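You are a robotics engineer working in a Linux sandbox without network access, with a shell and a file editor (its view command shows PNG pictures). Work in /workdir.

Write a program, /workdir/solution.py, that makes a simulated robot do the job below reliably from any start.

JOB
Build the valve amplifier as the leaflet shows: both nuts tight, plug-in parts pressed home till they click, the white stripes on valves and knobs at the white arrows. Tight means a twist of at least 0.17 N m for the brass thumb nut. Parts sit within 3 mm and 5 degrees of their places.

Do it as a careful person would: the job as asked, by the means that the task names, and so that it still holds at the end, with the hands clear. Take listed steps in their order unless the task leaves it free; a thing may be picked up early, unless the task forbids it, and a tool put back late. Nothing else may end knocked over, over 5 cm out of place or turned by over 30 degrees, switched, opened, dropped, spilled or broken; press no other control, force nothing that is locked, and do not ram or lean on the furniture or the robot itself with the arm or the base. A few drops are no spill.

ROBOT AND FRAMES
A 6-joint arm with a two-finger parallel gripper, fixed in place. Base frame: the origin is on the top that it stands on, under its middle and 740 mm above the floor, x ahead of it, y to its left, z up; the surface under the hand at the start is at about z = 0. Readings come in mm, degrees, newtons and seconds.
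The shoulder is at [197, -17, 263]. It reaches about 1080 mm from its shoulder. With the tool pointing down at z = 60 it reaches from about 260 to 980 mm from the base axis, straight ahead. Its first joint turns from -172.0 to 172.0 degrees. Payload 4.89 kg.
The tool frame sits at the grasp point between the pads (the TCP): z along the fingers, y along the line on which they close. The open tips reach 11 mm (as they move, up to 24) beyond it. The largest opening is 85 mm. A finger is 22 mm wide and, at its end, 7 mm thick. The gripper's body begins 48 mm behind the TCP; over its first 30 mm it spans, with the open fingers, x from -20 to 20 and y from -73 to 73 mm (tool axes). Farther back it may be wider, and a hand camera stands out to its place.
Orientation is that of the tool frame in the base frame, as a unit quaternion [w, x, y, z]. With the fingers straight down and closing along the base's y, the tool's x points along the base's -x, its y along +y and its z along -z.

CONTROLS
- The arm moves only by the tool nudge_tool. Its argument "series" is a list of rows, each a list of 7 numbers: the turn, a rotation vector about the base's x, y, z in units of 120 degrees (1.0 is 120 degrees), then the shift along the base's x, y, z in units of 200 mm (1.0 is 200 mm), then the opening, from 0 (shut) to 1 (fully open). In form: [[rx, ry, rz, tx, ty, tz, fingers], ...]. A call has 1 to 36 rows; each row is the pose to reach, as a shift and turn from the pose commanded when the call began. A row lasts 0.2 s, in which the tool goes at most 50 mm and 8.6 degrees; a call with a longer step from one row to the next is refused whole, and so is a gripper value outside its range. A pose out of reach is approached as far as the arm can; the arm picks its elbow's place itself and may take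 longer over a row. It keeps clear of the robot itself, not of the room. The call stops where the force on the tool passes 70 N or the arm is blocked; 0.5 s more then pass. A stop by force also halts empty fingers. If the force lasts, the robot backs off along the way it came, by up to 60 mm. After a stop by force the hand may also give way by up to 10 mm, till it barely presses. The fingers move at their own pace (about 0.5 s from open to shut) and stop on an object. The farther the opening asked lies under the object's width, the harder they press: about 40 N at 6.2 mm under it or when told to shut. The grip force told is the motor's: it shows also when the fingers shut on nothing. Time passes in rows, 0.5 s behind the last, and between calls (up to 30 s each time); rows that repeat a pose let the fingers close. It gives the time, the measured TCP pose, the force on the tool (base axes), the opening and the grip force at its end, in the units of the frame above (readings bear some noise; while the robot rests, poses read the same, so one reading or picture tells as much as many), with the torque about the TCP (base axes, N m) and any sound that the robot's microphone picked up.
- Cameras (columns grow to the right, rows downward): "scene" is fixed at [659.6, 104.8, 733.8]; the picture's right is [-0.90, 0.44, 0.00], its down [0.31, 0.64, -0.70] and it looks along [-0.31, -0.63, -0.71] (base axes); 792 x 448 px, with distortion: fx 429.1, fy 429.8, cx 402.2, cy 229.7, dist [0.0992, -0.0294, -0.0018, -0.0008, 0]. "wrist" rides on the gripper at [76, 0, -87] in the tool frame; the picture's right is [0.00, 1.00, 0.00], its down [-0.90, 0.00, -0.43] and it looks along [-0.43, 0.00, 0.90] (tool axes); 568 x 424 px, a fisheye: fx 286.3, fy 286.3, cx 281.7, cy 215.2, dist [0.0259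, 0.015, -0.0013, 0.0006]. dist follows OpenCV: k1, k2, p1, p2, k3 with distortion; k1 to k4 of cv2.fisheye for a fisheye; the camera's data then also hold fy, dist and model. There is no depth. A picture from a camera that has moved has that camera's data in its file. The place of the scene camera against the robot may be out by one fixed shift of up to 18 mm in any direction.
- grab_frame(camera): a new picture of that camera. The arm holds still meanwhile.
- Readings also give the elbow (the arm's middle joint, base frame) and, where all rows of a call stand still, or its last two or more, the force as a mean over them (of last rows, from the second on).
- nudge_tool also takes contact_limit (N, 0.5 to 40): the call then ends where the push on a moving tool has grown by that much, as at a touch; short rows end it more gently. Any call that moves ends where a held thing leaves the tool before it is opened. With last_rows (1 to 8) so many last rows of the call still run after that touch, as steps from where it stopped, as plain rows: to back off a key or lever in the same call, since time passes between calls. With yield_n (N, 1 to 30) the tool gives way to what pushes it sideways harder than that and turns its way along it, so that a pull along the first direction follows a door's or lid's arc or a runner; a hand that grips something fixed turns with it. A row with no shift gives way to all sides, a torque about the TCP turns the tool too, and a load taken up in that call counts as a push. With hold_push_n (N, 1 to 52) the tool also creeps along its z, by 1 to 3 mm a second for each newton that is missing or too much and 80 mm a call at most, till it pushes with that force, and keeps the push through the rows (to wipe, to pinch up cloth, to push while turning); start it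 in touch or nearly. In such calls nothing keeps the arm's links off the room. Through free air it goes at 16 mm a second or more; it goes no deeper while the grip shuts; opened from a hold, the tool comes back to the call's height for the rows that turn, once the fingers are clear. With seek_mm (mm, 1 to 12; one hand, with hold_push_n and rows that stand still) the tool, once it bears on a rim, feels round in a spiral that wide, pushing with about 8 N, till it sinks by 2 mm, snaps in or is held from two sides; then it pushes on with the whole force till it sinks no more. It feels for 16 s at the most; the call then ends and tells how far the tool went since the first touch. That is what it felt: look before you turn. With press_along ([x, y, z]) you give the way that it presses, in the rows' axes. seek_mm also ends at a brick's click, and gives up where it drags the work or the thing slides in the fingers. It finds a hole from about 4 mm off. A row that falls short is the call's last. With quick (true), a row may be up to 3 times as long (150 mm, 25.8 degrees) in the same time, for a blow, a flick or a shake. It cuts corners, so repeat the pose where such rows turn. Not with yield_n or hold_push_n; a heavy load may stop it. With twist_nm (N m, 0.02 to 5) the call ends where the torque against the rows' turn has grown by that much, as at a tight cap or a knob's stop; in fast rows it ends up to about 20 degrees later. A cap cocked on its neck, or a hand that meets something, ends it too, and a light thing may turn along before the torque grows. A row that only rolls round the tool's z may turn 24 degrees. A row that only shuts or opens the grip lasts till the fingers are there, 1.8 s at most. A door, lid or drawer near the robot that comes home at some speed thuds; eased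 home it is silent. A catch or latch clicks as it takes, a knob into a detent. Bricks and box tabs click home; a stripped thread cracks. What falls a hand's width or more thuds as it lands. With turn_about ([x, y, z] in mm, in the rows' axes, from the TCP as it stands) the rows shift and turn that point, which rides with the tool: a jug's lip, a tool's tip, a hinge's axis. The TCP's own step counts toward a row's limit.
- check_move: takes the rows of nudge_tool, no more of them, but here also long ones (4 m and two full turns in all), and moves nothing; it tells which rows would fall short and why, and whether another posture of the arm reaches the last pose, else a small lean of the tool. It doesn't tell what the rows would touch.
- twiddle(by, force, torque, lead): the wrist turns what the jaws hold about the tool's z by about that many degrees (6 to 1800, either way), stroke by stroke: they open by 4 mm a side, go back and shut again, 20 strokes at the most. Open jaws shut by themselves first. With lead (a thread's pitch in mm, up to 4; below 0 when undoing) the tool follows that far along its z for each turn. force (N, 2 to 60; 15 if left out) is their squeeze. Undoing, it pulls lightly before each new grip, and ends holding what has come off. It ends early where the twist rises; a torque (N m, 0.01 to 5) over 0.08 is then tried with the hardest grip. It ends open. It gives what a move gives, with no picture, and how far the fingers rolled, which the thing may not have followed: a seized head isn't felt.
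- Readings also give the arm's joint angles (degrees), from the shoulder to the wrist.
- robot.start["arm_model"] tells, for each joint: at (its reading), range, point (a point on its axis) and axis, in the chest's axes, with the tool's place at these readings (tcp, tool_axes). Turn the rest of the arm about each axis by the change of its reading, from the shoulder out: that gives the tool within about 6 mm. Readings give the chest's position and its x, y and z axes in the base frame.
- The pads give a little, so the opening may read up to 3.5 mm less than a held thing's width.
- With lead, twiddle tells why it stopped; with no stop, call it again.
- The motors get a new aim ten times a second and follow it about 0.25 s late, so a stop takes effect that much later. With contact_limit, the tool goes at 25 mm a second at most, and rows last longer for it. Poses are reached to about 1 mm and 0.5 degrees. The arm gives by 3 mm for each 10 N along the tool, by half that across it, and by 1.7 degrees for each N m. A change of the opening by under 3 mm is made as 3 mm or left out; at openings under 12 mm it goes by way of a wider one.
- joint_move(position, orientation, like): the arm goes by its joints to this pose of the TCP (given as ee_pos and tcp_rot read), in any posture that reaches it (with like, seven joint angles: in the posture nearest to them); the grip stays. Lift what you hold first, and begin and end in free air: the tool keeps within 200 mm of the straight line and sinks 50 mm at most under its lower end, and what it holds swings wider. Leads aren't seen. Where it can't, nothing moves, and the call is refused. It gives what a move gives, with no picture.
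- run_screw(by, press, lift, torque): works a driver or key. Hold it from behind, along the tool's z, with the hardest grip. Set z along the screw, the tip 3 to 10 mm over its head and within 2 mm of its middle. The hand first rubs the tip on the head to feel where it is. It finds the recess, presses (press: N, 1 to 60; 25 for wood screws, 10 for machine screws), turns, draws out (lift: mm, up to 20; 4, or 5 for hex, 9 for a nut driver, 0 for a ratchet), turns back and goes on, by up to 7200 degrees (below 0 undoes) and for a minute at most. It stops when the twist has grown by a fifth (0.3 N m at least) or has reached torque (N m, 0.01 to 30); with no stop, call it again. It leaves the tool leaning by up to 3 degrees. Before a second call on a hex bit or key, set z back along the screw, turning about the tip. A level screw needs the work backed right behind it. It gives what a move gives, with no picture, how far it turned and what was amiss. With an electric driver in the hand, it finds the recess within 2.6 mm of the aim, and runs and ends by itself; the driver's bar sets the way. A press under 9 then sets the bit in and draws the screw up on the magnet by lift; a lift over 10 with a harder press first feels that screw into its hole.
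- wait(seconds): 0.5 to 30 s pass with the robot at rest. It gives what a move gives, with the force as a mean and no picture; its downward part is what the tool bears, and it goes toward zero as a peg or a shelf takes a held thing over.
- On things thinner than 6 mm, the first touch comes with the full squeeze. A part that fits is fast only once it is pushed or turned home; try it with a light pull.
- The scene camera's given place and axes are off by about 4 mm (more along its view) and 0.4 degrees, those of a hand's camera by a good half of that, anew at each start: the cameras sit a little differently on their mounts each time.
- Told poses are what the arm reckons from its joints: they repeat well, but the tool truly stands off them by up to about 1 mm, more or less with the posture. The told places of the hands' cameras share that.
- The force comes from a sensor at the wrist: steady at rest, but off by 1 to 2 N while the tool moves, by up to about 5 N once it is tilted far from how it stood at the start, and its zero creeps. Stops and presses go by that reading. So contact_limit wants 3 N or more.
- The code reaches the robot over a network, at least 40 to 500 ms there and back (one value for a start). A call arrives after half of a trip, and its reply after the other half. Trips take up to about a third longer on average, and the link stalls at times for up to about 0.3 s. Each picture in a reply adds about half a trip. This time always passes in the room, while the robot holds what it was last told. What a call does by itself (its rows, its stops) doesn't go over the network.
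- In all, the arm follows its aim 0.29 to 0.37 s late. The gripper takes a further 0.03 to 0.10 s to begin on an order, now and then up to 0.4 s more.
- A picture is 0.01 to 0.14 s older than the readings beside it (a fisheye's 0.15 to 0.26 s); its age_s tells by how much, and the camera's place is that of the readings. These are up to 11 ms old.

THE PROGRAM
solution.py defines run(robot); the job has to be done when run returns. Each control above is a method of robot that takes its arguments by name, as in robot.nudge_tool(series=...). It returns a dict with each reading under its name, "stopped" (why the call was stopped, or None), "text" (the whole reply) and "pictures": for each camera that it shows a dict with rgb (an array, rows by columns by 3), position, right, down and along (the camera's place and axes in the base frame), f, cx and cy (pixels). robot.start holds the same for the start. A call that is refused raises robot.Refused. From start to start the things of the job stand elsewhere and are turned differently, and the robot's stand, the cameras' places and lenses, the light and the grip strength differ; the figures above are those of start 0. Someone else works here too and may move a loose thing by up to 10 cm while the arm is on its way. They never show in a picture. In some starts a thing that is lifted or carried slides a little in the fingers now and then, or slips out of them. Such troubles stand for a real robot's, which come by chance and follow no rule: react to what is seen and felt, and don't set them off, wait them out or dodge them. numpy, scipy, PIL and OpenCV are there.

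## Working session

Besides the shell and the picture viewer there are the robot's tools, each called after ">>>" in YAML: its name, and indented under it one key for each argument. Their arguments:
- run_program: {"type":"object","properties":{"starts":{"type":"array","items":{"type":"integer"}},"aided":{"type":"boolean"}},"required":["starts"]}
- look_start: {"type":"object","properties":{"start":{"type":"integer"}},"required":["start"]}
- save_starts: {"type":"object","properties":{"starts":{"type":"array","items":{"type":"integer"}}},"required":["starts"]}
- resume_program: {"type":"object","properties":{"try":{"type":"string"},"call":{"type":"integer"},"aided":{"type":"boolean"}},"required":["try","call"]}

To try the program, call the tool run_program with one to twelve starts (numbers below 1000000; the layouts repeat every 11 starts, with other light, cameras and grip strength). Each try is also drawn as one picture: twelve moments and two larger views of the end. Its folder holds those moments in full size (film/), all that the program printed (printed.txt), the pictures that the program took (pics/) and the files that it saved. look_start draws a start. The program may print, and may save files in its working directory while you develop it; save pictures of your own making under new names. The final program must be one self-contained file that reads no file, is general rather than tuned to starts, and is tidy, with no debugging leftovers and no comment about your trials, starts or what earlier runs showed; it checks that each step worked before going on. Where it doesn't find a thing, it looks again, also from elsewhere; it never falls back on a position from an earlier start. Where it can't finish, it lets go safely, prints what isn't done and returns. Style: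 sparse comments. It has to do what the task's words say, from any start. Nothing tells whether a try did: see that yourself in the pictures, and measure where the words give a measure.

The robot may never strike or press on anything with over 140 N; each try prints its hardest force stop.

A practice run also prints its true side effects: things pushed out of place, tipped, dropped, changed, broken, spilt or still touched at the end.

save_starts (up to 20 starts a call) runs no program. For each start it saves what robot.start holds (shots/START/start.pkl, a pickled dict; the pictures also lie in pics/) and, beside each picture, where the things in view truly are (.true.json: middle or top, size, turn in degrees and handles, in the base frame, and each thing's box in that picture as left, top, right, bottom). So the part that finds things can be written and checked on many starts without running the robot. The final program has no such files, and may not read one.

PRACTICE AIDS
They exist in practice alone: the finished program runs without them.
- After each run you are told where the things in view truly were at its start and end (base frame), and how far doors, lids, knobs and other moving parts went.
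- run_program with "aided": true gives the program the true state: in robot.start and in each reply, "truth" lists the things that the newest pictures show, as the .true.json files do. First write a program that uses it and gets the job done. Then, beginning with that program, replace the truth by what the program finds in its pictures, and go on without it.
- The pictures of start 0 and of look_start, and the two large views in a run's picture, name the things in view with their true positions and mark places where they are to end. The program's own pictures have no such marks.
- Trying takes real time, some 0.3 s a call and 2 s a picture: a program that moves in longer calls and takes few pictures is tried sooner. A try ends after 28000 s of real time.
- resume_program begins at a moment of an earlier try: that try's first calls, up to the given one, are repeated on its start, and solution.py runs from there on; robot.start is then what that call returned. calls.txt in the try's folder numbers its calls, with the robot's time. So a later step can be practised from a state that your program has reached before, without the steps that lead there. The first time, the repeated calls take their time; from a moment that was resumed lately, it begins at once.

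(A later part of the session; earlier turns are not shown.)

```bash
cd /workdir && cat src/e_chassis.py src/f_kinds.py src/g_colour.py src/h_bench.py
```

```text
# ---------------------------------------------------------------- the chassis

SOCKETS = np.array([(0, 0, 73), (72, -10, 73), (-72, -10, 73), (40, -62, 67), (-40, -62, 67)], float)


def spot_chassis(views):
    """The rough pose of the chassis, by the pattern of its five white sockets."""
    cell, reach = 2.5, 1000
    ticks = np.arange(-reach, reach, cell)
    plane = np.stack([*np.meshgrid(ticks, ticks), np.full((len(ticks),) * 2, 69.0)], -1)
    r = np.hypot(*np.mgrid[-14:15, -14:15]) * cell
    ring, around = [(k / k.sum()).astype(np.float32) for k in ((r > 9) & (r < 17), (r > 24) & (r < 33))]
    best = (0.0, None)
    for view in views:
        top = sample(view.image.min(-1) + 25, view.project(plane))
        seen = cv2.erode(np.uint8(top > 24), np.ones((25, 25), np.uint8))
        top = np.log(top + 1)
        white = np.tanh(np.maximum(cv2.filter2D(top, -1, ring) - cv2.filter2D(top, -1, around), 0) / 0.7) * seen
        rows, cols = np.nonzero(white > 0.4)
        if not len(rows):
            continue
        for yaw in np.arange(0, 360, 2.0):
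            offsets = (SOCKETS @ turn(Z, yaw).T)[:, :2] / cell
            for lead in offsets[[0, 3]]:
                origins = np.c_[cols, rows] - lead
                scores = sample(white, origins[:, None] + offsets).mean(-1)
                i = scores.argmax()
                if scores[i] > best[0]:
                    best = (scores[i], Frame([*(origins[i] * cell - reach), 0], turn(Z, yaw)))
    return best[1]


# Rims on the chassis: x, y, z, radius, and whether the bright side is the inner one.
RIMS = np.array([(*s, r, sign) for s in SOCKETS[:3] for r, sign in ((18.7, 1), (10.45, -1))]
                + [(*s, r, sign) for s in SOCKETS[3:] for r, sign in ((16.16, 1), (6.85, -1))]
                + [(x, 58, 70, r, sign) for x in (-43, 43) for r, sign in ((15.9, 1), (13, -1))])
SOME_RIMS, PLAIN_RIMS = 0.3, 0.6


def fit_chassis(chassis, views, reaches, calibrate=False, covers=()):
    """Fits the chassis to its rims, and with them the camera's mount. Also gives the share of rims that then fit."""
    ring = heading(np.arange(0, 360, 10.0))
    points = (RIMS[:, None, :3] + RIMS[:, None, 3:4] * ring).reshape(-1, 3)
    outward = (RIMS[:, None, 4:] * ring).reshape(-1, 3)
    state = np.r_[chassis.p[:2], bearing(chassis.R[:, 0]), View.mount if calibrate else []]

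    def posed(state):
        if calibrate:
            View.mount = state[3:]
        return Frame([*state[:2], 0], turn(Z, state[2]))

    def misfit(state):
        frame = posed(state)
        return np.concatenate([dot(view.project(frame.world(p)) - pixels, normals) for view, p, pixels, normals in edges]
                              + [state[3:6] * 0.1, state[6:]])

    for reach in reaches:
        frame, edges, total = posed(state), [], 0
        for view in views:
            world = frame.world(points)
            pixels, normals, found = find_edges(view, world, np.cross(Z, outward @ frame.R.T), reach, signed=True)
            in_sight = sample(view.free, view.project(world)) > 0.99
            for cover in covers:
                line = world + unit(view.eye.p - world) * np.arange(0, 140, 7.0)[:, None, None]
                in_sight &= cover.distance(line).min(0) > 1
            found &= in_sight
            total += in_sight.sum()
            edges.append((view, points[found], pixels[found], normals[found]))
        if total < 60:
            return chassis, None
        fit = least_squares(misfit, state, loss='cauchy', f_scale=0.12 * reach + 0.1, max_nfev=12)
        state = fit.x
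    return posed(state), (np.abs(fit.fun[:len(fit.fun) - len(state) + 3]) < 0.8).sum() / total


def find_chassis(views, guess, calibrate=False, fitted=()):
    """The chassis in views of the whole table, or None. `fitted` are the parts on it as it stood at the guess."""
    views = sorted(views, key=lambda view: between(unit(guess.p - view.eye.p), view.eye.axis))
    for group in (views[:4], views[4:8], views[8:]):
        chassis = spot_chassis(group)
        if chassis:
            covers = [solid for part in fitted for solid in part.moved(chassis @ guess.inverse()).solids()]
            chassis, _ = fit_chassis(chassis, views, (5, 3), covers=covers)
            chassis, share = fit_chassis(chassis, views, (3, 2, 1.5), calibrate, covers)
            log('find chassis', chassis.p, share)  #dbg
            if (share or 0) > SOME_RIMS + 0.1:
                return chassis
            if calibrate:
                View.mount = np.zeros(6)
    return None


def fittings(chassis):
    drums = [(x, y, z, radius) for x, y, z, radius, sign in RIMS if sign > 0] + [(0, 64, 74, 9)]
    drums += [(side * x, y, z, radius) for side in (-1, 1) for x, y, z, radius in ((105, 50, 103, 3), (105, 50, 80, 8), (115, -60, 74, 3))]
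    return [Drum(chassis @ Frame([x, y, 0]), radius, 0, z) for x, y, z, radius in drums]


# ---------------------------------------------------------------- the parts

class Kind:
    """A round part, measured from its foot up.

    drums: (radius, low, high, colour), the last one perhaps domed. rims, stripe: circles (radius, height) that show as
    edges, and that the white stripe crosses. seats: places of the foot on the chassis. mouth: how far above its seat it
    first meets the chassis. tips: height of the fingertips on it. nest: height of the foot in the foam. clicks: the push
    at which it clicks home, if it does.
    """

    def __init__(self, name, drums, rims, seats, mouth, tips, face=(), domed=False, stripe=(), nest=None, clicks=0):
        self.name, self.drums, self.face, self.domed, self.stripe, self.nest = name, drums, face, domed, stripe, nest
        self.rims, self.seats, self.mouth, self.tips, self.clicks = np.array(rims, float), np.array(seats, float), mouth, tips, clicks
        self.radius = max(drum[0] for drum in drums)
        self.length = drums[-1][2] + domed * drums[-1][0]
        self.width = 2 * max(r for r, _, high, _ in drums if high > tips)
        rims = [(r, z) for r, low, high, _ in drums for z in (low, high)] + [(0, self.length)]
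        self.corners = np.array([(side * r, z) for r, z in rims for side in (-1, 1)])
        self.balance = np.average([(low + high) / 2 for _, low, high, _ in drums], weights=[r * r * (high - low) for r, low, high, _ in drums])
        self.tipping = np.degrees(np.arctan2(drums[0][0], self.balance))
        self.skin = self.shown = None

    def within(self, points, margin):
        r, z = np.hypot(points[..., 0], points[..., 1]), points[..., 2]
        inside = np.any([(r < radius - margin) & (z > low + margin) & (z < high - margin) for radius, low, high, _ in self.drums], 0)
        radius, _, high, _ = self.drums[-1]
        return inside | self.domed & (np.hypot(r, z - high) < radius - margin)

    def hidden(self, points, eye):
        return self.within(points + unit(eye - points) * np.arange(1.0, 80, 1.5)[:, None, None], 0.25).any(0)

    def prepare(self):
        """For views from every 6 degrees off the axis: points spread over what shows, their colours, and which edges show."""
        self.skin, self.shown = [], []
        steps = np.linspace(-1, 1, 61)
        for angle in np.radians(np.arange(0.5, 181, 6)):
            sight, across = np.array([np.sin(angle), 0, np.cos(angle)]), np.array([np.cos(angle), 0, -np.sin(angle)])
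            a, b = grid(steps * (self.radius * abs(sight[2]) + self.length / 2 * abs(sight[0])), steps[::2] * self.radius)
            depth = np.arange(1, -1, -0.01)[:, None, None] * np.hypot(self.length / 2, self.radius)
            path = self.length / 2 * Z + a[:, None] * across + b[:, None] * Y + depth * sight
            inside = self.within(path, 0)
            points = path[inside.argmax(0), np.arange(len(a))][inside.any(0)]
            colours = np.full(len(points), self.drums[-1][3])
            for _, low, high, colour in self.drums:
                colours[(points[:, 2] >= low) & (points[:, 2] <= high)] = colour
            for radius, colour in self.face:
                on_face = (points[:, 2] > self.length - 0.8) | (points[:, 2] < 0.8) & (colour != STEEL)
                colours[on_face & (norm(points[:, :2]) < radius)] = colour
            keep = np.nonzero(colours != OPEN)[0]
            keep = keep[(np.arange(96) * 0.618034 % 1 * len(keep)).astype(int)]
            self.skin.append((points[keep], colours[keep]))
            eye = self.length / 2 * Z + 220 * sight
            points, _, real = self.outline(eye[None])
            self.shown.append(real[0] & ~self.hidden(points[0], eye))
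        self.skin, self.shown = [np.array(column) for column in zip(*self.skin)], np.array(self.shown)

    def outline(self, eyes, count=24):
        """Edge points and their tangents in the part's frame, for eyes in its x-z plane."""
        ring = heading((np.arange(count) + 0.5) * 360 / count)
        points = [np.broadcast_to(r * ring + z * Z, (len(eyes), count, 3)) for r, z in self.rims]
        tangents = [np.broadcast_to(np.cross(Z, ring), (len(eyes), count, 3))] * len(points)
        for radius, low, high, colour in self.drums:
            if high - low > 10 and colour != OPEN:
                heights = np.arange(low + 2, high - 1, 96 / count)[:, None] * Z
                angle = np.degrees(np.arccos(np.minimum(radius / np.maximum(eyes[:, :1], 1e-3), 1)))
                points += [radius * heading(side * angle) + heights for side in (1, -1)]
                tangents += [np.broadcast_to(Z, points[-1].shape)] * 2
        real = [np.broadcast_to(eyes[:, :1] > 2 * self.radius if t.ndim and t[0, 0, 2] else True, t.shape[:2]) for t in tangents]
        if self.domed:
            radius, _, high, _ = self.drums[-1]
            sight = unit(eyes - high * Z)[:, None]
            spokes = ring[:, :1] * np.cross(Y, sight) + ring[:, 1:2] * Y
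            points.append(high * Z + radius * (spokes + sight * radius / norm(eyes - high * Z)[:, None, None]))
            tangents.append(np.cross(sight, spokes))
            real.append(spokes[..., 2] > -0.2)
        return [np.concatenate(column, 1) for column in (points, tangents, real)]


OPEN, TABLE, SHADE, FOAM, BLACK, GLASS, STEEL, ORANGE, BAND, BRASS, RED, BLUE, GREEN, RUST, WHITE = range(-1, 14)

TRANSFORMER = Kind('ring transformer', [(28, 0, 7.5, ORANGE), (28, 7.5, 20.4, BAND), (28, 20.4, 28, ORANGE)],
                   [(28, 28), (28, 20.4), (28, 7.5), (28, 0)], [(105, 50, 58), (-105, 50, 58)], 45, 6, face=[(9, OPEN)])
PLATE = Kind('clamp plate', [(22.2, 0, 1.6, STEEL), (10.6, 1.6, 11, STEEL)], [(22.2, 1.5), (11, 11), (3.1, 11), (3.1, 0)],
             [(105, 50, 86), (-105, 50, 86)], 17, 3.4, face=[(3, BLACK)])
NUT = Kind('thumb nut', [(6.8, 0, 3.8, BRASS), (12.5, 3.8, 14, BRASS)], [(12.6, 14), (12.3, 3.8), (2.9, 14), (2.9, 0)],
           [(105, 50, 97), (-105, 50, 97)], 6, 4, face=[(3, OPEN)])
FUSE = Kind('fuse carrier', [(3.5, 0, 14.5, STEEL), (7.9, 14.5, 27.8, GREEN)], [(7.9, 27.8), (7.7, 14.5), (3.5, 0)],
            [(0, 64, 59.5)], 14.5, 16.5, nest=4, clicks=12)
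CAPACITOR = Kind('capacitor', [(12.4, 0, 45, BLUE)], [(12.4, 45.2), (10.3, 45.2), (12.1, 0.3)], [(43, 58, 58), (-43, 58, 58)], 12, 21,
                 face=[(10.3, STEEL)], clicks=16)
RECTIFIER = Kind('rectifier', [(9, 0, 14, OPEN), (16, 14, 32, RUST), (14.4, 32, 90, GLASS)], [(15.9, 14.3), (16, 32)],
                 [(0, 0, 59)], 14, 62, domed=True, stripe=[(16.6, 18), (16.6, 22), (16.6, 26)], nest=6, clicks=22)
POWER = Kind('power valve', [(9, 0, 14, OPEN), (16, 14, 32, BLACK), (14.3, 32, 78, GLASS)], [(15.9, 14.3), (16, 32)],
             [(72, -10, 59), (-72, -10, 59)], 14, 54, domed=True, stripe=RECTIFIER.stripe, nest=6, clicks=22)
DRIVER = Kind('driver valve', [(5, 0, 7, OPEN), (10.4, 7, 46.6, GLASS)], [(10.4, 7.5)], [(40, -62, 60), (-40, -62, 60)], 7, 27,
              domed=True, nest=13, clicks=19)
RING = Kind('damper ring', [(15.5, 0, 12, RED)], [(15.5, 12), (11.1, 12), (15.4, 0.2), (11.1, 0)],
            [(40, -62, 67), (-40, -62, 67)], 50, 2, face=[(11, OPEN)])
KNOB = Kind('knob', [(13.9, 0, 18, BLACK)], [(13.9, 17.8), (13.9, 0), (3.2, 0)], [(115, -60, 61), (-115, -60, 61)], 13, 4.5,
            stripe=[(7, 18), (9.5, 18), (12, 18)], clicks=18)
TWO_WAY = (TRANSFORMER, RING)
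STEPS = [TRANSFORMER, PLATE, NUT, FUSE, CAPACITOR, RECTIFIER, POWER, DRIVER, RING, KNOB]


def facing(kind, feet, axes, eye):
    """Frames of parts with their x toward the eye, the eye in them, and the index of that view."""
    height = dot(eye - feet, axes)
    side = eye - feet - height[:, None] * axes + 1e-3
    u = unit(side)
    index = np.round(np.degrees(np.arctan2(norm(side), height - kind.length / 2)) / 6).astype(int)
    return Frame(feet, np.stack([u, np.cross(axes, u), axes], -1)), np.c_[norm(side), 0 * height, height], index


# ---------------------------------------------------------------- colours

# Against the table, in logarithms: brightness and its spread; red and blue over green, with their spread along and
# across that hue; local contrast and its spread.
PAINTS = {
    TABLE: (-0.06, 0.10, 0.001, -0.005, 0.020, 0.012, -3.8, 0.7),
    SHADE: (-0.35, 0.20, 0.001, -0.008, 0.025, 0.014, -3.3, 0.8),
    FOAM: (-0.75, 0.17, -0.068, 0.150, 0.025, 0.014, -3.5, 0.6),
    BLACK: (-1.35, 0.42, -0.030, 0.085, 0.060, 0.025, -1.7, 0.9),
    GLASS: (-0.68, 0.25, -0.040, 0.055, 0.040, 0.018, -2.1, 0.5),
    STEEL: (-0.45, 0.32, -0.045, 0.045, 0.060, 0.025, -2.4, 0.8),
    ORANGE: (-0.90, 0.28, 0.490, -0.490, 0.170, 0.050, -2.6, 1.2),
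    BAND: (-0.70, 0.25, 0.170, -0.440, 0.170, 0.090, -2.2, 0.9),
    BRASS: (-0.72, 0.35, 0.170, -0.700, 0.270, 0.050, -2.0, 0.9),
    RED: (-0.75, 0.30, 0.580, 0.000, 0.210, 0.040, -1.6, 0.9),
    BLUE: (-0.85, 0.30, -0.120, 0.320, 0.150, 0.040, -2.1, 0.9),
    GREEN: (-0.75, 0.28, -0.450, -0.240, 0.180, 0.040, -1.9, 0.9),
    RUST: (-0.90, 0.35, 0.380, -0.170, 0.190, 0.070, -1.9, 0.9),
    WHITE: (0.00, 0.22, -0.030, 0.090, 0.060, 0.025, -2.2, 1.2),
}


def tones(view):
    logs = np.log(cv2.GaussianBlur(view.image, (0, 0), 0.8) + 10)
    level = logs.mean(-1)
    contrast = np.sqrt(np.maximum(cv2.GaussianBlur(level ** 2, (0, 0), 1.5) - cv2.GaussianBlur(level, (0, 0), 1.5) ** 2, 0))
    return np.dstack([level, logs[..., 0] - logs[..., 1], logs[..., 2] - logs[..., 1], np.log(contrast + 0.01)])


def likeness(tone, paint):
    """Log-likelihood that these tones show that paint."""
    level, level_spread, red, blue, along, across, contrast, contrast_spread = PAINTS[paint]
    u, v = unit([red, blue]).tolist()
    a, b = tone[..., 1] - red, tone[..., 2] - blue
    far = (((tone[..., 0] - level) / level_spread) ** 2 + ((a * u + b * v) / along) ** 2 + ((b * u - a * v) / across) ** 2
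           + ((tone[..., 3] - contrast) / contrast_spread) ** 2)
    return -4.5 * np.log1p(far / 5) - float(np.log(level_spread * along * across * contrast_spread))


# ---------------------------------------------------------------- what stays on the table

TABLE_SIZE, FOAM_SIZE = np.array([650.0, 450.0]), np.array([95.0, 58.5, 20.0])
NESTS = np.array([(x, y, 20) for x in (-70, 0, 70) for y in (-34, 34)], float)
CELL, TALLEST = 4.0, 106.0


def chassis_box(chassis):
    return Box(chassis, (-157, -98, 0), (158, 93, 62))


def mean_over(views, images, points, blocks=()):
    """The mean of what the views show at these points, and how many of them see each."""
    total = seen = 0
    for view, image in zip(views, images):
        pixels = view.project(points)
        clear = sample(view.free, pixels)
        for block in blocks:
            clear = clear * (block.hit_by(view.eye.p, unit(points - view.eye.p)) > norm(points - view.eye.p))
        total, seen = total + sample(image, pixels) * clear, seen + clear
    return total / np.maximum(seen, 0.5), seen


def table_tone(chassis, views):
    x, y = grid(np.arange(-400, 401, 15), np.arange(-400, 401, 15))
    points = chassis.world(np.c_[x, y, 0 * x][(np.abs(x) > 200) | (np.abs(y) > 140)])
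    found = np.concatenate([sample(tones(view), view.project(points))[sample(view.free, view.project(points)) > 0.99] for view in views])
    return np.float32([*np.median(found[found[:, 0] > np.median(found[:, 0])], 0)[:3], 0])


def find_leaflet(chassis, views):
    """The leaflet leans 30 degrees back; it is found by the print on it, matched between pairs of views."""
    sift = cv2.SIFT_create(1500)
    marks = []
    for view in views:
        grey = cv2.resize(cv2.cvtColor(view.rgb, cv2.COLOR_RGB2GRAY), None, fx=1.5, fy=1.5)
        keys, notes = sift.detectAndCompute(grey, cv2.resize(np.uint8(view.free), grey.shape[::-1]))
        if len(keys) > 10:
            marks.append((view.eye.p, view.rays((np.array([key.pt for key in keys]) + 0.5) / 1.5 - 0.5), notes))
    points = [np.zeros((0, 3))]
    for i, (a, rays_a, notes_a) in enumerate(marks):
        for b, rays_b, notes_b in marks[:i]:
            pairs = [(m.queryIdx, m.trainIdx) for m, n in cv2.BFMatcher().knnMatch(notes_a, notes_b, 2) if m.distance < 0.8 * n.distance]
            if pairs:
                u, v = rays_a[np.array(pairs)[:, 0]], rays_b[np.array(pairs)[:, 1]]
                n = np.cross(u, v)
                ahead = dot(np.cross(b - a, v), n) / (dot(n, n) + 1e-9)
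                good = (np.abs(unit(n) @ (b - a)) < 2.5) & (norm(n) > 0.12) & (ahead > 50) & (ahead < 800)
                points.append((a + u * ahead[:, None])[good])
    points = np.concatenate(points)
    points = points[(points[:, 2] > 12) & (points[:, 2] < 280) & (chassis_box(chassis).distance(points) > 45) & (PEDESTAL.distance(points) > 30)]
    best = (11, None)
    for yaw in np.arange(0, 360, 1.0):
        depth = points @ heading(yaw) + points[:, 2] * np.tan(np.radians(30))
        near = np.abs(depth[:, None] - depth[::max(1, len(depth) // 200)]) < 3
        if len(depth) and near.sum(0).max() > best[0]:
            on = near[:, near.sum(0).argmax()]
            best = (on.sum(), Frame(heading(yaw) * np.median(depth[on]), turn(Z, yaw) @ turn(Y, -30.0)), points[on])
    if best[1] is None:
        return None
    _, sheet, points = best
    across = np.sort(sheet.local(points)[:, 1])
    first = across[np.argmax(np.searchsorted(across, across + 415) - np.arange(len(across)))]
    last = across[across <= first + 415][-1]
    return Box(sheet, (-30, min(first, last - 415) - 6, 0), (2, max(last, first + 415) + 6, 304))


def find_oblong(evidence, cells, half, weigh, holding=()):
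    """The score and pose of an oblong on a map; `weigh` rates cells by how far inside it they lie. It holds some points well inside."""
    reach = int(np.hypot(*half) / CELL) + 8
    spot, best = np.stack(np.meshgrid(*[np.arange(-reach, reach + 1) * CELL] * 2), -1), (-np.inf, None)
    for yaw in np.arange(0, 180, 1.0):
        axes = turn(Z, yaw)[:2, :2]
        match = cv2.filter2D(np.float32(evidence), -1, np.float32(weigh((half - np.abs(spot @ axes)).min(-1))), borderType=cv2.BORDER_CONSTANT)
        for point in holding:
            match[(np.abs((cells - point)[..., :2] @ axes) > half - 60).any(-1)] = -1e6
        if match.max() > best[0]:
            row, col = np.unravel_index(match.argmax(), match.shape)
            a, b = match[row, col - 1:col + 2], match[row - 1:row + 2, col]
            nudge = [(m[0] - m[-1]) / (2 * (m[0] + m[-1] - 2 * m.max()) - 1e-6) if len(m) == 3 else 0 for m in (a, b)]
            best = (match.max(), Frame(cells[row, col] + CELL * np.r_[nudge, 0], turn(Z, yaw)))
    return best


def relief(views, cells, blocks):
    """How much brighter than its surroundings each cell is in all the views."""
    total = count = 0
    for view in views:
        level, seen = mean_over([view], [np.log(view.smooth.mean(-1) + 10)], cells, blocks)
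        seen = cv2.erode(np.float32(seen > 0.99), np.ones((9, 9)))
        total, count = total + seen * np.clip((level - cv2.blur(level, (7, 7))) / 0.03, -1, 1), count + seen
    return total / (count + 1)


class Bench:
    """What is known of the table and the things on it."""

    def __init__(self, chassis, views):
        self.chassis, self.fitted = chassis, []
        self.chart(views)

    def chart(self, views):
        """Finds the leaflet, the table's outline and the foam, and forgets the loose parts."""
        chassis, self.parts, self.ghosts, self.foam = self.chassis, [], [], None
        self.tone, self.leaflet = table_tone(chassis, views), find_leaflet(chassis, views)
        ticks = np.arange(-920, 920, CELL)
        self.cells = chassis.p + np.stack([*np.meshgrid(ticks, ticks), np.zeros((len(ticks),) * 2)], -1)
        paints = [np.argmax([likeness(tone, paint) for paint in PAINTS] + [np.full(tone.shape[:2], 3.0)], 0)
                  for tone in (tones(view) - self.tone for view in views)]
        share, seen = mean_over(views, [np.float32(paint <= SHADE) for paint in paints], self.cells, self.blocks())
        _, self.table = find_oblong((share - 0.5) * (seen > 0.5) + 4 * relief(views, self.cells, self.blocks()), self.cells, TABLE_SIZE,
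                                    lambda depth: np.interp(depth, [-30, -5, 5, 30], [0, -1, 1, 0.03]), (SHOULDER, chassis.p))
        self.margin = self.inland(self.cells)
        share, seen = mean_over(views, [np.float32(paint == FOAM) for paint in paints], self.cells + 20 * Z, self.blocks())
        score, foam = find_oblong(np.where(seen > 0.5, share * (self.margin > 0) * (seen > 1.5) - 0.35, 0.05), self.cells, FOAM_SIZE[:2] - 3,
                                  lambda depth: np.clip(depth / CELL + 0.5, 0, 1))
        self.foam = foam if score > FOAM_SIZE[0] * FOAM_SIZE[1] / CELL ** 2 else None

    @staticmethod
    def in_reach(points):
        return norm(points[..., :2] - SHOULDER[:2]) < 1150

    def inland(self, points):
        """How far these points lie from the table's edge."""
        return (TABLE_SIZE - np.abs(self.table.local(points)[..., :2])).min(-1)

    def walls(self):
        """A wall stands behind the table and the leaflet, and one may stand near either end."""
        front = np.sign(self.leaflet.frame.R[:, 0] @ self.table.R[:, 1]) if self.leaflet else 0
        low, high = (-TABLE_SIZE[1] + 20 - 500 * (front < 0), TABLE_SIZE[1] - 20 + 500 * (front > 0))
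        along = self.table.local(SHOULDER)[0]
        return Walls(Box(self.table, (min(-TABLE_SIZE[0] - 20, along - 280), low, -3000), (max(TABLE_SIZE[0] + 20, along + 280), high, 3000)))

    def loose(self, kind):
        return [part for part in self.parts if part.kind is kind]

    def lacks(self, kind):
        return sum(part.kind is kind for part in self.parts + self.fitted) < len(kind.seats)

    def foam_box(self):
        return Box(self.foam, FOAM_SIZE * [-1, -1, 0], FOAM_SIZE)

    def blocks(self):
        return [chassis_box(self.chassis), PEDESTAL] + [self.leaflet] * bool(self.leaflet) + ([self.foam_box()] if self.foam else [])

    def obstacles(self, without=None):
        solids = [solid for part in self.parts + self.fitted if part is not without for solid in part.solids()]
        return [self.walls(), *self.blocks(), *fittings(self.chassis), *solids]

    def skyline(self, point):
        """The height at which the hand and its load may travel over this point."""
        tops = [part.middle[2] + part.kind.length / 2 for part in self.parts + self.fitted if norm((part.middle - point)[:2]) < 150]
        return max([TALLEST] + tops) + 22

    def move_chassis(self, chassis):
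        self.fitted = [part.moved(chassis @ self.chassis.inverse()) for part in self.fitted]
        self.chassis = chassis

    def covers(self):
        return [solid for part in self.fitted for solid in part.solids()]
```

```bash
cd /workdir && cat src/i_find.py src/j_measure.py
```

```text
# ---------------------------------------------------------------- finding parts

class Part:
    def __init__(self, kind, foot, axis=Z, score=0.0, stripe=None):
        self.kind, self.foot, self.axis, self.score = kind, np.array(foot, float), np.array(axis, float), score
        self.stripe, self.awkward = stripe, False

    def moved(self, by):
        return Part(self.kind, by.world(self.foot), by.R @ self.axis, self.score, None if self.stripe is None else by.R @ self.stripe)

    def reversed(self):
        return Part(self.kind, self.foot + self.axis * self.kind.length, -self.axis, self.score)

    @property
    def middle(self):
        return self.foot + self.axis * self.kind.length / 2

    @property
    def upright(self):
        return self.axis[2] > 0.99999

    @property
    def level(self):
        return abs(self.axis[2]) > 0.99999

    @property
    def frame(self):
        """Its x points to the stripe; without one it lies in the upright plane through the axis."""
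        side = self.stripe if self.stripe is not None else X if abs(self.axis[2]) > 0.997 else Z
        y = unit(np.cross(self.axis, side))
        return Frame(self.foot, np.stack([np.cross(y, self.axis), y, self.axis], -1))

    def solids(self):
        kind = self.kind
        return [Drum(self.frame, r, low, kind.length if i == len(kind.drums) - 1 else high) for i, (r, low, high, _) in enumerate(kind.drums)]


class Sight:
    """A view weighed against what should lie behind the parts in it."""

    def __init__(self, view, bench):
        self.view, self.eye, self.tone, self.odds = view, view.eye.p, tones(view) - bench.tone, {}
        self.logs = np.log(view.smooth + 25)
        rows, cols = view.free.shape
        rays = view.rays(np.stack(np.meshgrid(np.arange(0.5, cols, 2), np.arange(0.5, rows, 2)), -1))
        to_table = np.where(rays[..., 2] < -0.05, -self.eye[2] / np.minimum(rays[..., 2], -0.05), 9000)
        hits = np.array([to_table] + [block.hit_by(self.eye, rays) for block in bench.blocks()])
        points = self.eye + rays * hits.min(0)[..., None]
        table = (hits.argmin(0) == 0) & (bench.inland(points) > 0)
        dark, foam = hits.argmin(0) == 2, np.zeros_like(table)
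        if bench.foam:
            dark |= hits.argmin(0) == len(hits) - 1
            foam = (hits.argmin(0) == len(hits) - 1) & (points[..., 2] > 19.9) & (norm(points[..., None, :] - bench.foam.world(NESTS)).min(-1) > 11)

        def full(image):
            return cv2.resize(np.float32(image), (cols, rows), interpolation=cv2.INTER_NEAREST)

        self.depth = cv2.dilate(full(hits.min(0)), None)
        like = {paint: likeness(self.tone, paint) for paint in (TABLE, SHADE, FOAM, BLACK, GLASS, STEEL, RUST, WHITE)}
        table, foam, dark = [cv2.erode(full(mask), np.ones((7, 7))) > 0 for mask in (table, foam, dark)]
        self.ground = np.select([table, foam, dark], [np.maximum(like[TABLE], like[SHADE]), like[FOAM], np.maximum(like[FOAM], like[BLACK])],
                                np.max(list(like.values()), 0))
        self.plain = np.float32(table | dark)
        self.open = view.free

    def favours(self, paint):
        if paint not in self.odds:
            like = likeness(self.tone, paint)
            if paint in (STEEL, BRASS):
                like = np.maximum(like, np.where(self.tone[..., 0] > 0.08, likeness(self.tone, WHITE), -99))
            self.odds[paint] = np.clip(like - np.maximum(self.ground, 2.5), -3, 3).astype(np.float32)
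        return self.odds[paint]

    def claim(self, parts):
        """Leaves out what these parts cover."""
        self.open = self.view.free.copy()
        ring = heading(np.arange(0, 360, 30.0))
        for part in parts:
            for solid in part.solids():
                rims = [(solid.radius + 1) * ring + (solid.middle + end * solid.half) * Z for end in (-1, 1)]
                points = solid.frame.world(np.concatenate(rims))
                if (self.view.eye.local(points)[:, 2] > 10).all():
                    cv2.fillConvexPoly(self.open, cv2.convexHull(np.int32(np.round(self.view.project(points)))), 0)

    def shows(self, points, pixels):
        return sample(self.open, pixels) * (norm(points - self.eye) < sample(self.depth, pixels) + 6)


def match(kind, feet, axes, sights, samples=96, edges=True):
    """How well parts at these poses explain the colours and the edges in the pictures."""
    if kind.skin is None:
        kind.prepare()
    sums = np.zeros((4, len(feet)))
    middles = feet + axes * kind.length / 2
    for sight in sights:
        view = sight.view
        centre = view.project(middles)
        i = np.nonzero((np.abs(centre - view.K[:2, 2]) < view.K[:2, 2] + 15).all(-1))[0]
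        if not len(i):
            continue
        weight = np.minimum(300 / norm(middles[i] - sight.eye), 1.5) ** 2
        frames, eyes, index = facing(kind, feet[i], axes[i], sight.eye)
        if samples:
            points, paints = frames.world(kind.skin[0][index, :samples]), kind.skin[1][index, :samples]
            pixels = view.project(points)
            shown = sight.shows(points, pixels)
            odds = sum((paints == paint) * sample(sight.favours(paint), pixels) for paint in np.unique(paints))
            sums[:2, i] += weight * [(odds * shown).mean(1), (shown * (0.4 + 0.6 * sample(sight.plain, pixels))).mean(1)]
        if edges:
            points, tangents, _ = kind.outline(eyes)
            points, ahead = frames.world(points), frames.world(points + 0.1 * tangents)
            pixels = view.project(points)
            shown = sight.shows(points, pixels) * kind.shown[index] / kind.shown[index].sum(1, keepdims=True)
            along = 0.8 * unit(view.project(ahead) - pixels)
            across, lengthwise = [norm(sample(sight.logs, pixels + d) - sample(sight.logs, pixels - d)) for d in (along[..., ::-1] * [1, -1], along)]
            sums[2:, i] += weight * [(np.log((across + 0.06) / (0.7 * lengthwise + 0.06)) * shown).sum(1), shown.sum(1)]
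    return sums[0] / (sums[1] + 0.15), sums[2] / (sums[3] + 0.15)


def rating(part, sights):
    colour, edge = match(part.kind, part.foot[None], part.axis[None], sights)
    return colour[0] + 3 * edge[0]


def climb(rate, starts, spreads, rounds, tries):
    """Random hill climbing from several starts at once; `rate` scores rows of parameters."""
    rng, best = np.random.default_rng(0), np.array(starts, float)
    for k in range(rounds):
        steps = rng.standard_normal((len(best), tries // 2, best.shape[1])) * spreads * 0.72 ** k
        trials = best[:, None] + np.concatenate([steps, -steps, 0 * steps[:, :1]], 1)
        scores = rate(trials.reshape(-1, best.shape[1])).reshape(len(best), -1)
        order = np.argsort(-scores, 1)[:, :3]
        best = np.einsum('k,nkd->nd', [0.6, 0.25, 0.15], np.take_along_axis(trials, order[..., None], 1))
    return best, rate(best)


def unsupported(kind, feet, axes, bench):
    """How far parts at these poses float above what could bear them, or sink into it."""
    lying = np.sqrt(np.maximum(1 - axes[:, 2] ** 2, 0))
    gaps = [feet[:, 2] + axes[:, 2] * z - r * lying for r, low, high, _ in kind.drums for z in (low, high)]
    if kind.domed:
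        gaps.append(feet[:, 2] + axes[:, 2] * kind.drums[-1][2] - kind.drums[-1][0])
    radius = min(kind.drums[-1][0], kind.length / 2)
    core = feet + axes * np.linspace(radius, kind.length - radius, 4)[:, None, None]
    gaps += [block.distance(core).min(0) - radius for block in bench.blocks()]
    return np.abs(np.min(gaps, 0))


def refine(parts, bench, sights, spread, free, rounds=8):
    """Fits parts of one kind to the pictures: sliding them level, or with all their freedom."""
    kind = parts[0].kind

    def posed(rows):
        axes = unit(rows[:, 3:] / kind.length * 2)
        return rows[:, :3] - axes * kind.length / 2, axes

    def rate(rows):
        colour, edge = match(kind, *posed(rows), sights, 48)
        return colour + 3 * edge - (0.15 * np.maximum(unsupported(kind, *posed(rows), bench) - 2, 0) if free else 0)

    spreads = spread * (np.array([1, 1, 1, 1.2, 1.2, 1.2]) if free else np.array([1, 1, 0, 0, 0, 0]))
    rows, scores = climb(rate, [np.r_[part.middle, part.axis * kind.length / 2] for part in parts], spreads, rounds, 36 if free else 14)
    return [Part(kind, foot, axis, score) for foot, axis, score in zip(*posed(rows), scores)]


def rests(kind, bench, toppled):
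    """The ways in which a part may rest: tilt, height of its middle, and the cells where it may."""
    cells, half = bench.cells, kind.length / 2
    over_chassis = chassis_box(bench.chassis).distance(cells + 30 * Z) < 0
    foam = bench.foam_box().distance(cells + 10 * Z) if bench.foam else np.full(cells.shape[:2], 999)
    table = (bench.margin > 0) & ~over_chassis & (foam > 0) & bench.in_reach(cells) & (PEDESTAL.distance(cells) > 0)
    ways = [(0, half, table)] + [(0, half + 20, foam < 0)] * (not kind.domed)
    if toppled:
        ways += [(90, kind.radius - 1, table), (90, kind.radius + 19, foam < 0)]
        if not kind.domed and kind not in TWO_WAY:
            ways += [(180, half, table), (180, half + 20, foam < 0)]
        if kind.length > 2 * kind.radius:
            near = (foam < 0) | table & ((foam < 50) | (chassis_box(bench.chassis).distance(cells + 30 * Z) < 50))
            ways += [(t, half * np.cos(np.radians(t)) + 0.6 * kind.radius * np.sin(np.radians(t)), near) for t in (45, 70)]
    return ways


def leaders(scores, points, count):
    """The indices of the best scores, with no more than a sixth of them from one patch of the table."""
    order = np.argsort(-scores)
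    patches = np.round(points[order, :2] / 60) @ [1, 1000]
    grouped, rank = np.argsort(patches, kind='stable'), np.zeros(len(order), int)
    rank[grouped] = np.arange(len(order)) - np.searchsorted(patches[grouped], patches[grouped])
    return order[rank < count // 6][:count]


def search(kind, bench, sights, near=None, within=0, toppled=False):
    """The likeliest poses of a part of that kind, best first."""
    paints = [drum[3] for drum in kind.drums if drum[3] != OPEN] + [paint for _, paint in kind.face if paint == STEEL]
    hints = [np.float32(np.max([sight.favours(paint) for paint in paints], 0) > 0.3) * sight.open for sight in sights]
    area = np.ones(bench.margin.shape, bool) if near is None else norm(bench.cells[..., :2] - near[:2]) < within
    middles, axes = [], []
    if kind.nest and bench.foam:
        middles.append(bench.foam.world(NESTS) + (kind.nest - 20 + kind.length / 2) * Z)
        middles[0] = middles[0][np.ones(6, bool) if near is None else norm(middles[0][:, :2] - near[:2]) < within]
        axes.append(np.tile(Z, (len(middles[0]), 1)))
    for tilt, height, allowed in rests(kind, bench, toppled):
        share, allowed = np.zeros(area.shape, np.float32), allowed & area
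        if allowed.any():
            share[allowed] = mean_over([sight.view for sight in sights], hints, bench.cells[allowed] + height * Z)[0]
        if kind is RING:
            share = cv2.dilate(share, np.ones((7, 7)))
        allowed = allowed & (share > (0.35 if tilt % 180 else 0.3))
        spots = bench.cells[allowed][leaders(share[allowed], bench.cells[allowed], 900)] + height * Z
        ways = turn(Z, np.arange(0, 360, 15.0)) @ turn(Y, float(tilt)) @ Z if tilt % 180 else [Z * (1 - tilt / 90)]
        middles.append(np.repeat(spots, len(ways), 0))
        axes.append(np.tile(ways, (len(spots), 1)))
    middles, axes = np.concatenate(middles), np.concatenate(axes)
    for samples in (10, 48):
        if not len(middles):
            return []
        scores = match(kind, middles - axes * kind.length / 2, axes, sights, samples, edges=samples > 10)
        order = leaders(scores[0] + 1.5 * scores[1] + 0.3 * (np.abs(axes[:, 2]) > 0.99), middles, 2400)
        middles, axes = middles[order], axes[order]
    seeds = []
    for middle, axis in zip(middles, axes):
        if len(seeds) < 8 and all(norm(middle - seed.middle) > 20 or axis @ seed.axis < 0.6 for seed in seeds):
            seeds.append(Part(kind, middle - axis * kind.length / 2, axis))
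    found = []
    for free in (False, True):
        group = [seed for seed in seeds if seed.level != free]
        found += refine(group, bench, sights, 3, free) if group else []
    return sorted(found, key=oddness)


def oddness(part):
    """Ranks poses: a tilted one has to fit the pictures better than a level one, and a nearly level one far better."""
    return -part.score + 0.1 * (part.axis[2] < 0) + (not part.level) * (0.4 + 0.5 * (abs(part.axis[2]) > 0.9))


def tell_apart(part, sights):
    """The rectifier and a power valve differ only in their bases and lengths."""
    if part.kind not in (RECTIFIER, POWER):
        return part
    return max([Part(kind, part.foot, part.axis, part.score, part.stripe) for kind in (RECTIFIER, POWER)], key=lambda twin: rating(twin, sights))


def take_stock(bench, sights, kinds, near=None, within=0):
    """Adds the parts of these kinds that the bench still lacks; among many kinds, the standing ones first."""
    for toppled, kind in [(False, kind) for kind in kinds if len(kinds) > 1] + [(True, kind) for kind in kinds]:
        while bench.lacks(kind):
            for sight in sights:
                sight.claim(bench.parts + bench.fitted)
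            found = search(kind, bench, sights, near, within, toppled or kind.domed)
            found = [tell_apart(part, sights) for part in found if part.score > LIKELY]
            found = [part for part in found if bench.lacks(part.kind)
                     and not any(part.kind is ghost.kind and norm(part.middle - ghost.middle) < 12 for ghost in bench.ghosts)]
            if not found:
                break
            bench.parts.append(found[0])


BY_PLAINNESS = [TRANSFORMER, CAPACITOR, FUSE, NUT, RING, RECTIFIER, POWER, KNOB, PLATE, DRIVER]
LIKELY = 2.4


# ---------------------------------------------------------------- measuring a part

SLIDE, TUMBLE = np.array([5.0, 5, 0, 0, 0, 0]), np.array([5, 5, 3, 5, 5, 5])


def trace(part, views, spreads, reaches, axes=np.eye(3)):
    """Fits a part to its edges; `spreads` tell how far it may shift along and tip about the axes. Also gives the share that fits."""
    kind, state = part.kind, np.zeros(6)
    pivot = part.foot + part.axis * min(kind.tips + 8, kind.length)

    def motion(state):
        R = Rotation.from_rotvec(axes @ (state * spreads)[3:], degrees=True).as_matrix()
        return Frame(pivot + axes @ (state * spreads)[:3] - R @ pivot, R)

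    def misfit(state):
        by = motion(state)
        errors = np.concatenate([dot(view.project(by.world(p)) - pixels, normals) for view, p, pixels, normals in edges]) / scale
        return np.r_[np.sign(errors) * np.sqrt(np.log1p(errors ** 2)), 2 * state]

    for reach in reaches:
        by, edges, total, scale = motion(state), [], 1, 0.2 + 0.15 * reach
        now = part.moved(by)
        for view in views:
            frames, eyes, _ = facing(kind, now.foot[None], now.axis[None], view.eye.p)
            points, tangents, shown = [column[0] for column in kind.outline(eyes, 48)]
            shown = shown & ~kind.hidden(points, eyes[0])
            points = frames[0].world(points[shown])
            pixels, normals, found = find_edges(view, points, tangents[shown] @ frames.R[0].T, reach)
            total += (sample(view.free, pixels) > 0.99).sum()
            edges.append((view, by.local(points[found]), pixels[found], normals[found]))
        fit = least_squares(misfit, state, max_nfev=15)
        state = fit.x
    return part.moved(motion(state)), (np.abs(fit.fun[:-6]) < 1).sum() / total


def stripe_in(part, view):
    """How plainly this view shows the white stripe, and its direction."""
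    frame, angles = part.frame, np.arange(0, 360, 1.0)
    ring, white, ridges = heading(angles) @ frame.R.T, np.log(view.smooth.min(-1) + 15), []
    for radius, height in part.kind.stripe:
        points = np.array([frame.p + height * frame.axis + radius * (turn(frame.axis, k * 200 / radius) @ ring.T).T for k in (0, -1, 1)])
        levels = sample(white, view.project(points))
        ridges.append((levels[0] - levels[1:].max(0)) * (levels.min(0) > 0))
    sight = unit(view.eye.p - frame.p - 20 * frame.axis)
    if part.kind.domed:
        plain = np.clip((ring @ unit(sight - frame.axis * (sight @ frame.axis)) - 0.3) / 0.5, 0, 1) * (between(sight, frame.axis) > 24)
    else:
        plain = sight @ frame.axis > 0.15
    strength = np.min(ridges, 0) * plain
    level = np.mean(ridges, 0) * (np.abs(wrap(angles - strength.argmax())) < 14)
    way = unit(np.maximum(level - 0.3 * level.max(), 0) @ ring)
    return strength.max(), way if part.kind.domed else stripe_run(part, view, way)


def stripe_run(part, view, way):
    """The direction of a stripe on a flat top, by a line through its middle."""
    radii, offsets = np.arange(3, 12.1, 0.5), np.arange(-3, 3.01, 0.1)
    for _ in range(2):
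        across = np.cross(part.axis, way)
        points = part.foot + part.kind.length * part.axis + radii[:, None, None] * way + offsets[:, None] * across
        levels = sample(view.smooth.min(-1), view.project(points))
        weights = np.maximum(levels - (levels.max(1) + np.percentile(levels, 25, 1))[:, None] / 2, 0)
        way = unit(way + across * np.polyfit(radii, weights @ offsets / (weights.sum(1) + 1e-6), 1)[0])
    return way


def find_stripe(part, views, play=SLIDE / 3):
    """The direction of the white stripe, or None; in each view it is taken from the middle that this view shows."""
    seen = [stripe_in(trace(part, [view], play, (3, 2, 1.5))[0], view) for view in views]
    strength, best = max(seen, key=lambda entry: entry[0])
    return unit(sum(weight ** 2 * way for weight, way in seen if weight > 0.15 and between(way, best) < 10)) if strength > 0.22 else None


def held_stripe(part, view):
    """The stripe of a part in the hand, by what is known and by this view, which is believed where they differ plainly."""
    seen = find_stripe(part, [view], SLIDE / (10 if part.kind.domed else 3))
    log('   stripe seen', None if seen is None else wrap(bearing(seen) - bearing(part.stripe)))  #dbg
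    if seen is None or between(seen, part.stripe) > 35:
        return part.stripe
    return seen if between(seen, part.stripe) > 3.5 * part.kind.domed else unit(part.stripe + seen)


def top_evidence(part, views):
    """From -1 to 1: whether the face taken for its top looks like one. A knob's bears the stripe; a nut's is plain."""
    views = [view for view in views if unit(view.eye.p - part.middle) @ part.axis > 0.25]
    if not views or part.kind not in (KNOB, NUT):
        return 0.0
    if part.kind is KNOB:
        return np.clip(max(stripe_in(part, view)[0] for view in views) / 0.15 - 1, -1, 1)
    face = part.frame.world(NUT.length * Z + np.arange(5.5, 9.6)[:, None, None] * heading(np.arange(0, 360, 12.0)))
    levels = [np.log(sample(view.smooth, view.project(face)).mean(-1) + 25) for view in views]
    log('   busy', [np.percentile(np.abs(np.diff(level, axis=0)), 90).round(3) for level in levels])  #dbg
    return np.clip(2 - max(np.percentile(np.abs(np.diff(level, axis=0)), 90) for level in levels) / 0.03, -1, 1)


def reconsider(part, bench, sights):
    """The pose that close views show, among all those that a part at about this place may have."""
    part = tell_apart(refine([part], bench, sights, 2.5, not part.level)[0], sights)
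    kind, views = part.kind, [sight.view for sight in sights]
    found = search(kind, bench, sights, part.middle, 25, True) + refine([part], bench, sights, 1.5, True)
    level = sorted([rival for rival in [part, *found] if rival.level], key=oddness)[:1]
    tilted = sorted([rival for rival in found if abs(rival.axis[2]) < 0.985], key=oddness)[:1]
    rivals = level + tilted
    if kind not in TWO_WAY:
        rivals += [refine([rival.reversed()], bench, sights, 2, not rival.level)[0] for rival in rivals if not (kind.domed and rival.level)]

    def judged(rival):
        rival, share = trace(rival, views, SLIDE if rival.level else TUMBLE, (3, 1.5))
        rival.score, floating = rating(rival, sights), unsupported(kind, rival.foot[None], rival.axis[None], bench)[0]
        doubt = 0.2 * max(floating - 2, 0) * (not rival.level) - top_evidence(rival, views)
        log('   rival', rival.axis, rival.score, share, doubt, oddness(rival) - 4 * share + doubt)  #dbg
        return oddness(rival) - 4 * share + doubt, rival

    part = min(map(judged, rivals), key=lambda entry: entry[0])[1] if rivals else part
    return part.reversed() if kind in TWO_WAY and part.axis[2] < 0 else part


def trace_held(held, view):
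    """The held part in the tool frame as the view shows it: slid down, or else a little off to the side, and perhaps turned."""
    part, across = held.moved(view.tool), view.tool.R[:, 1]
    axes = np.stack([np.cross(across, Z), across, Z], -1)
    fits = [trace(part.moved(Frame(-drop * Z)), [view], np.array([0.01, 1, 3, 0.1, 1, 0.01]), (4, 2, 1.5), axes) for drop in (0, 3, 6, 9)]
    slid, _ = max(fits, key=lambda fit: fit[1] + 0.08 * (fit is fits[0]))
    if (part.middle - slid.middle)[2] > 1.6:
        part.foot += (slid.middle - part.middle) * Z
    else:
        part.foot += (trace(part, [view], np.array([1, 1, 0.01, 0.01, 0.01, 0.01]), (3, 1.5), axes)[0].middle - part.middle) / 2
    if part.stripe is not None:
        part.stripe = held_stripe(part, view)
    return part.moved(view.tool.inverse())
```

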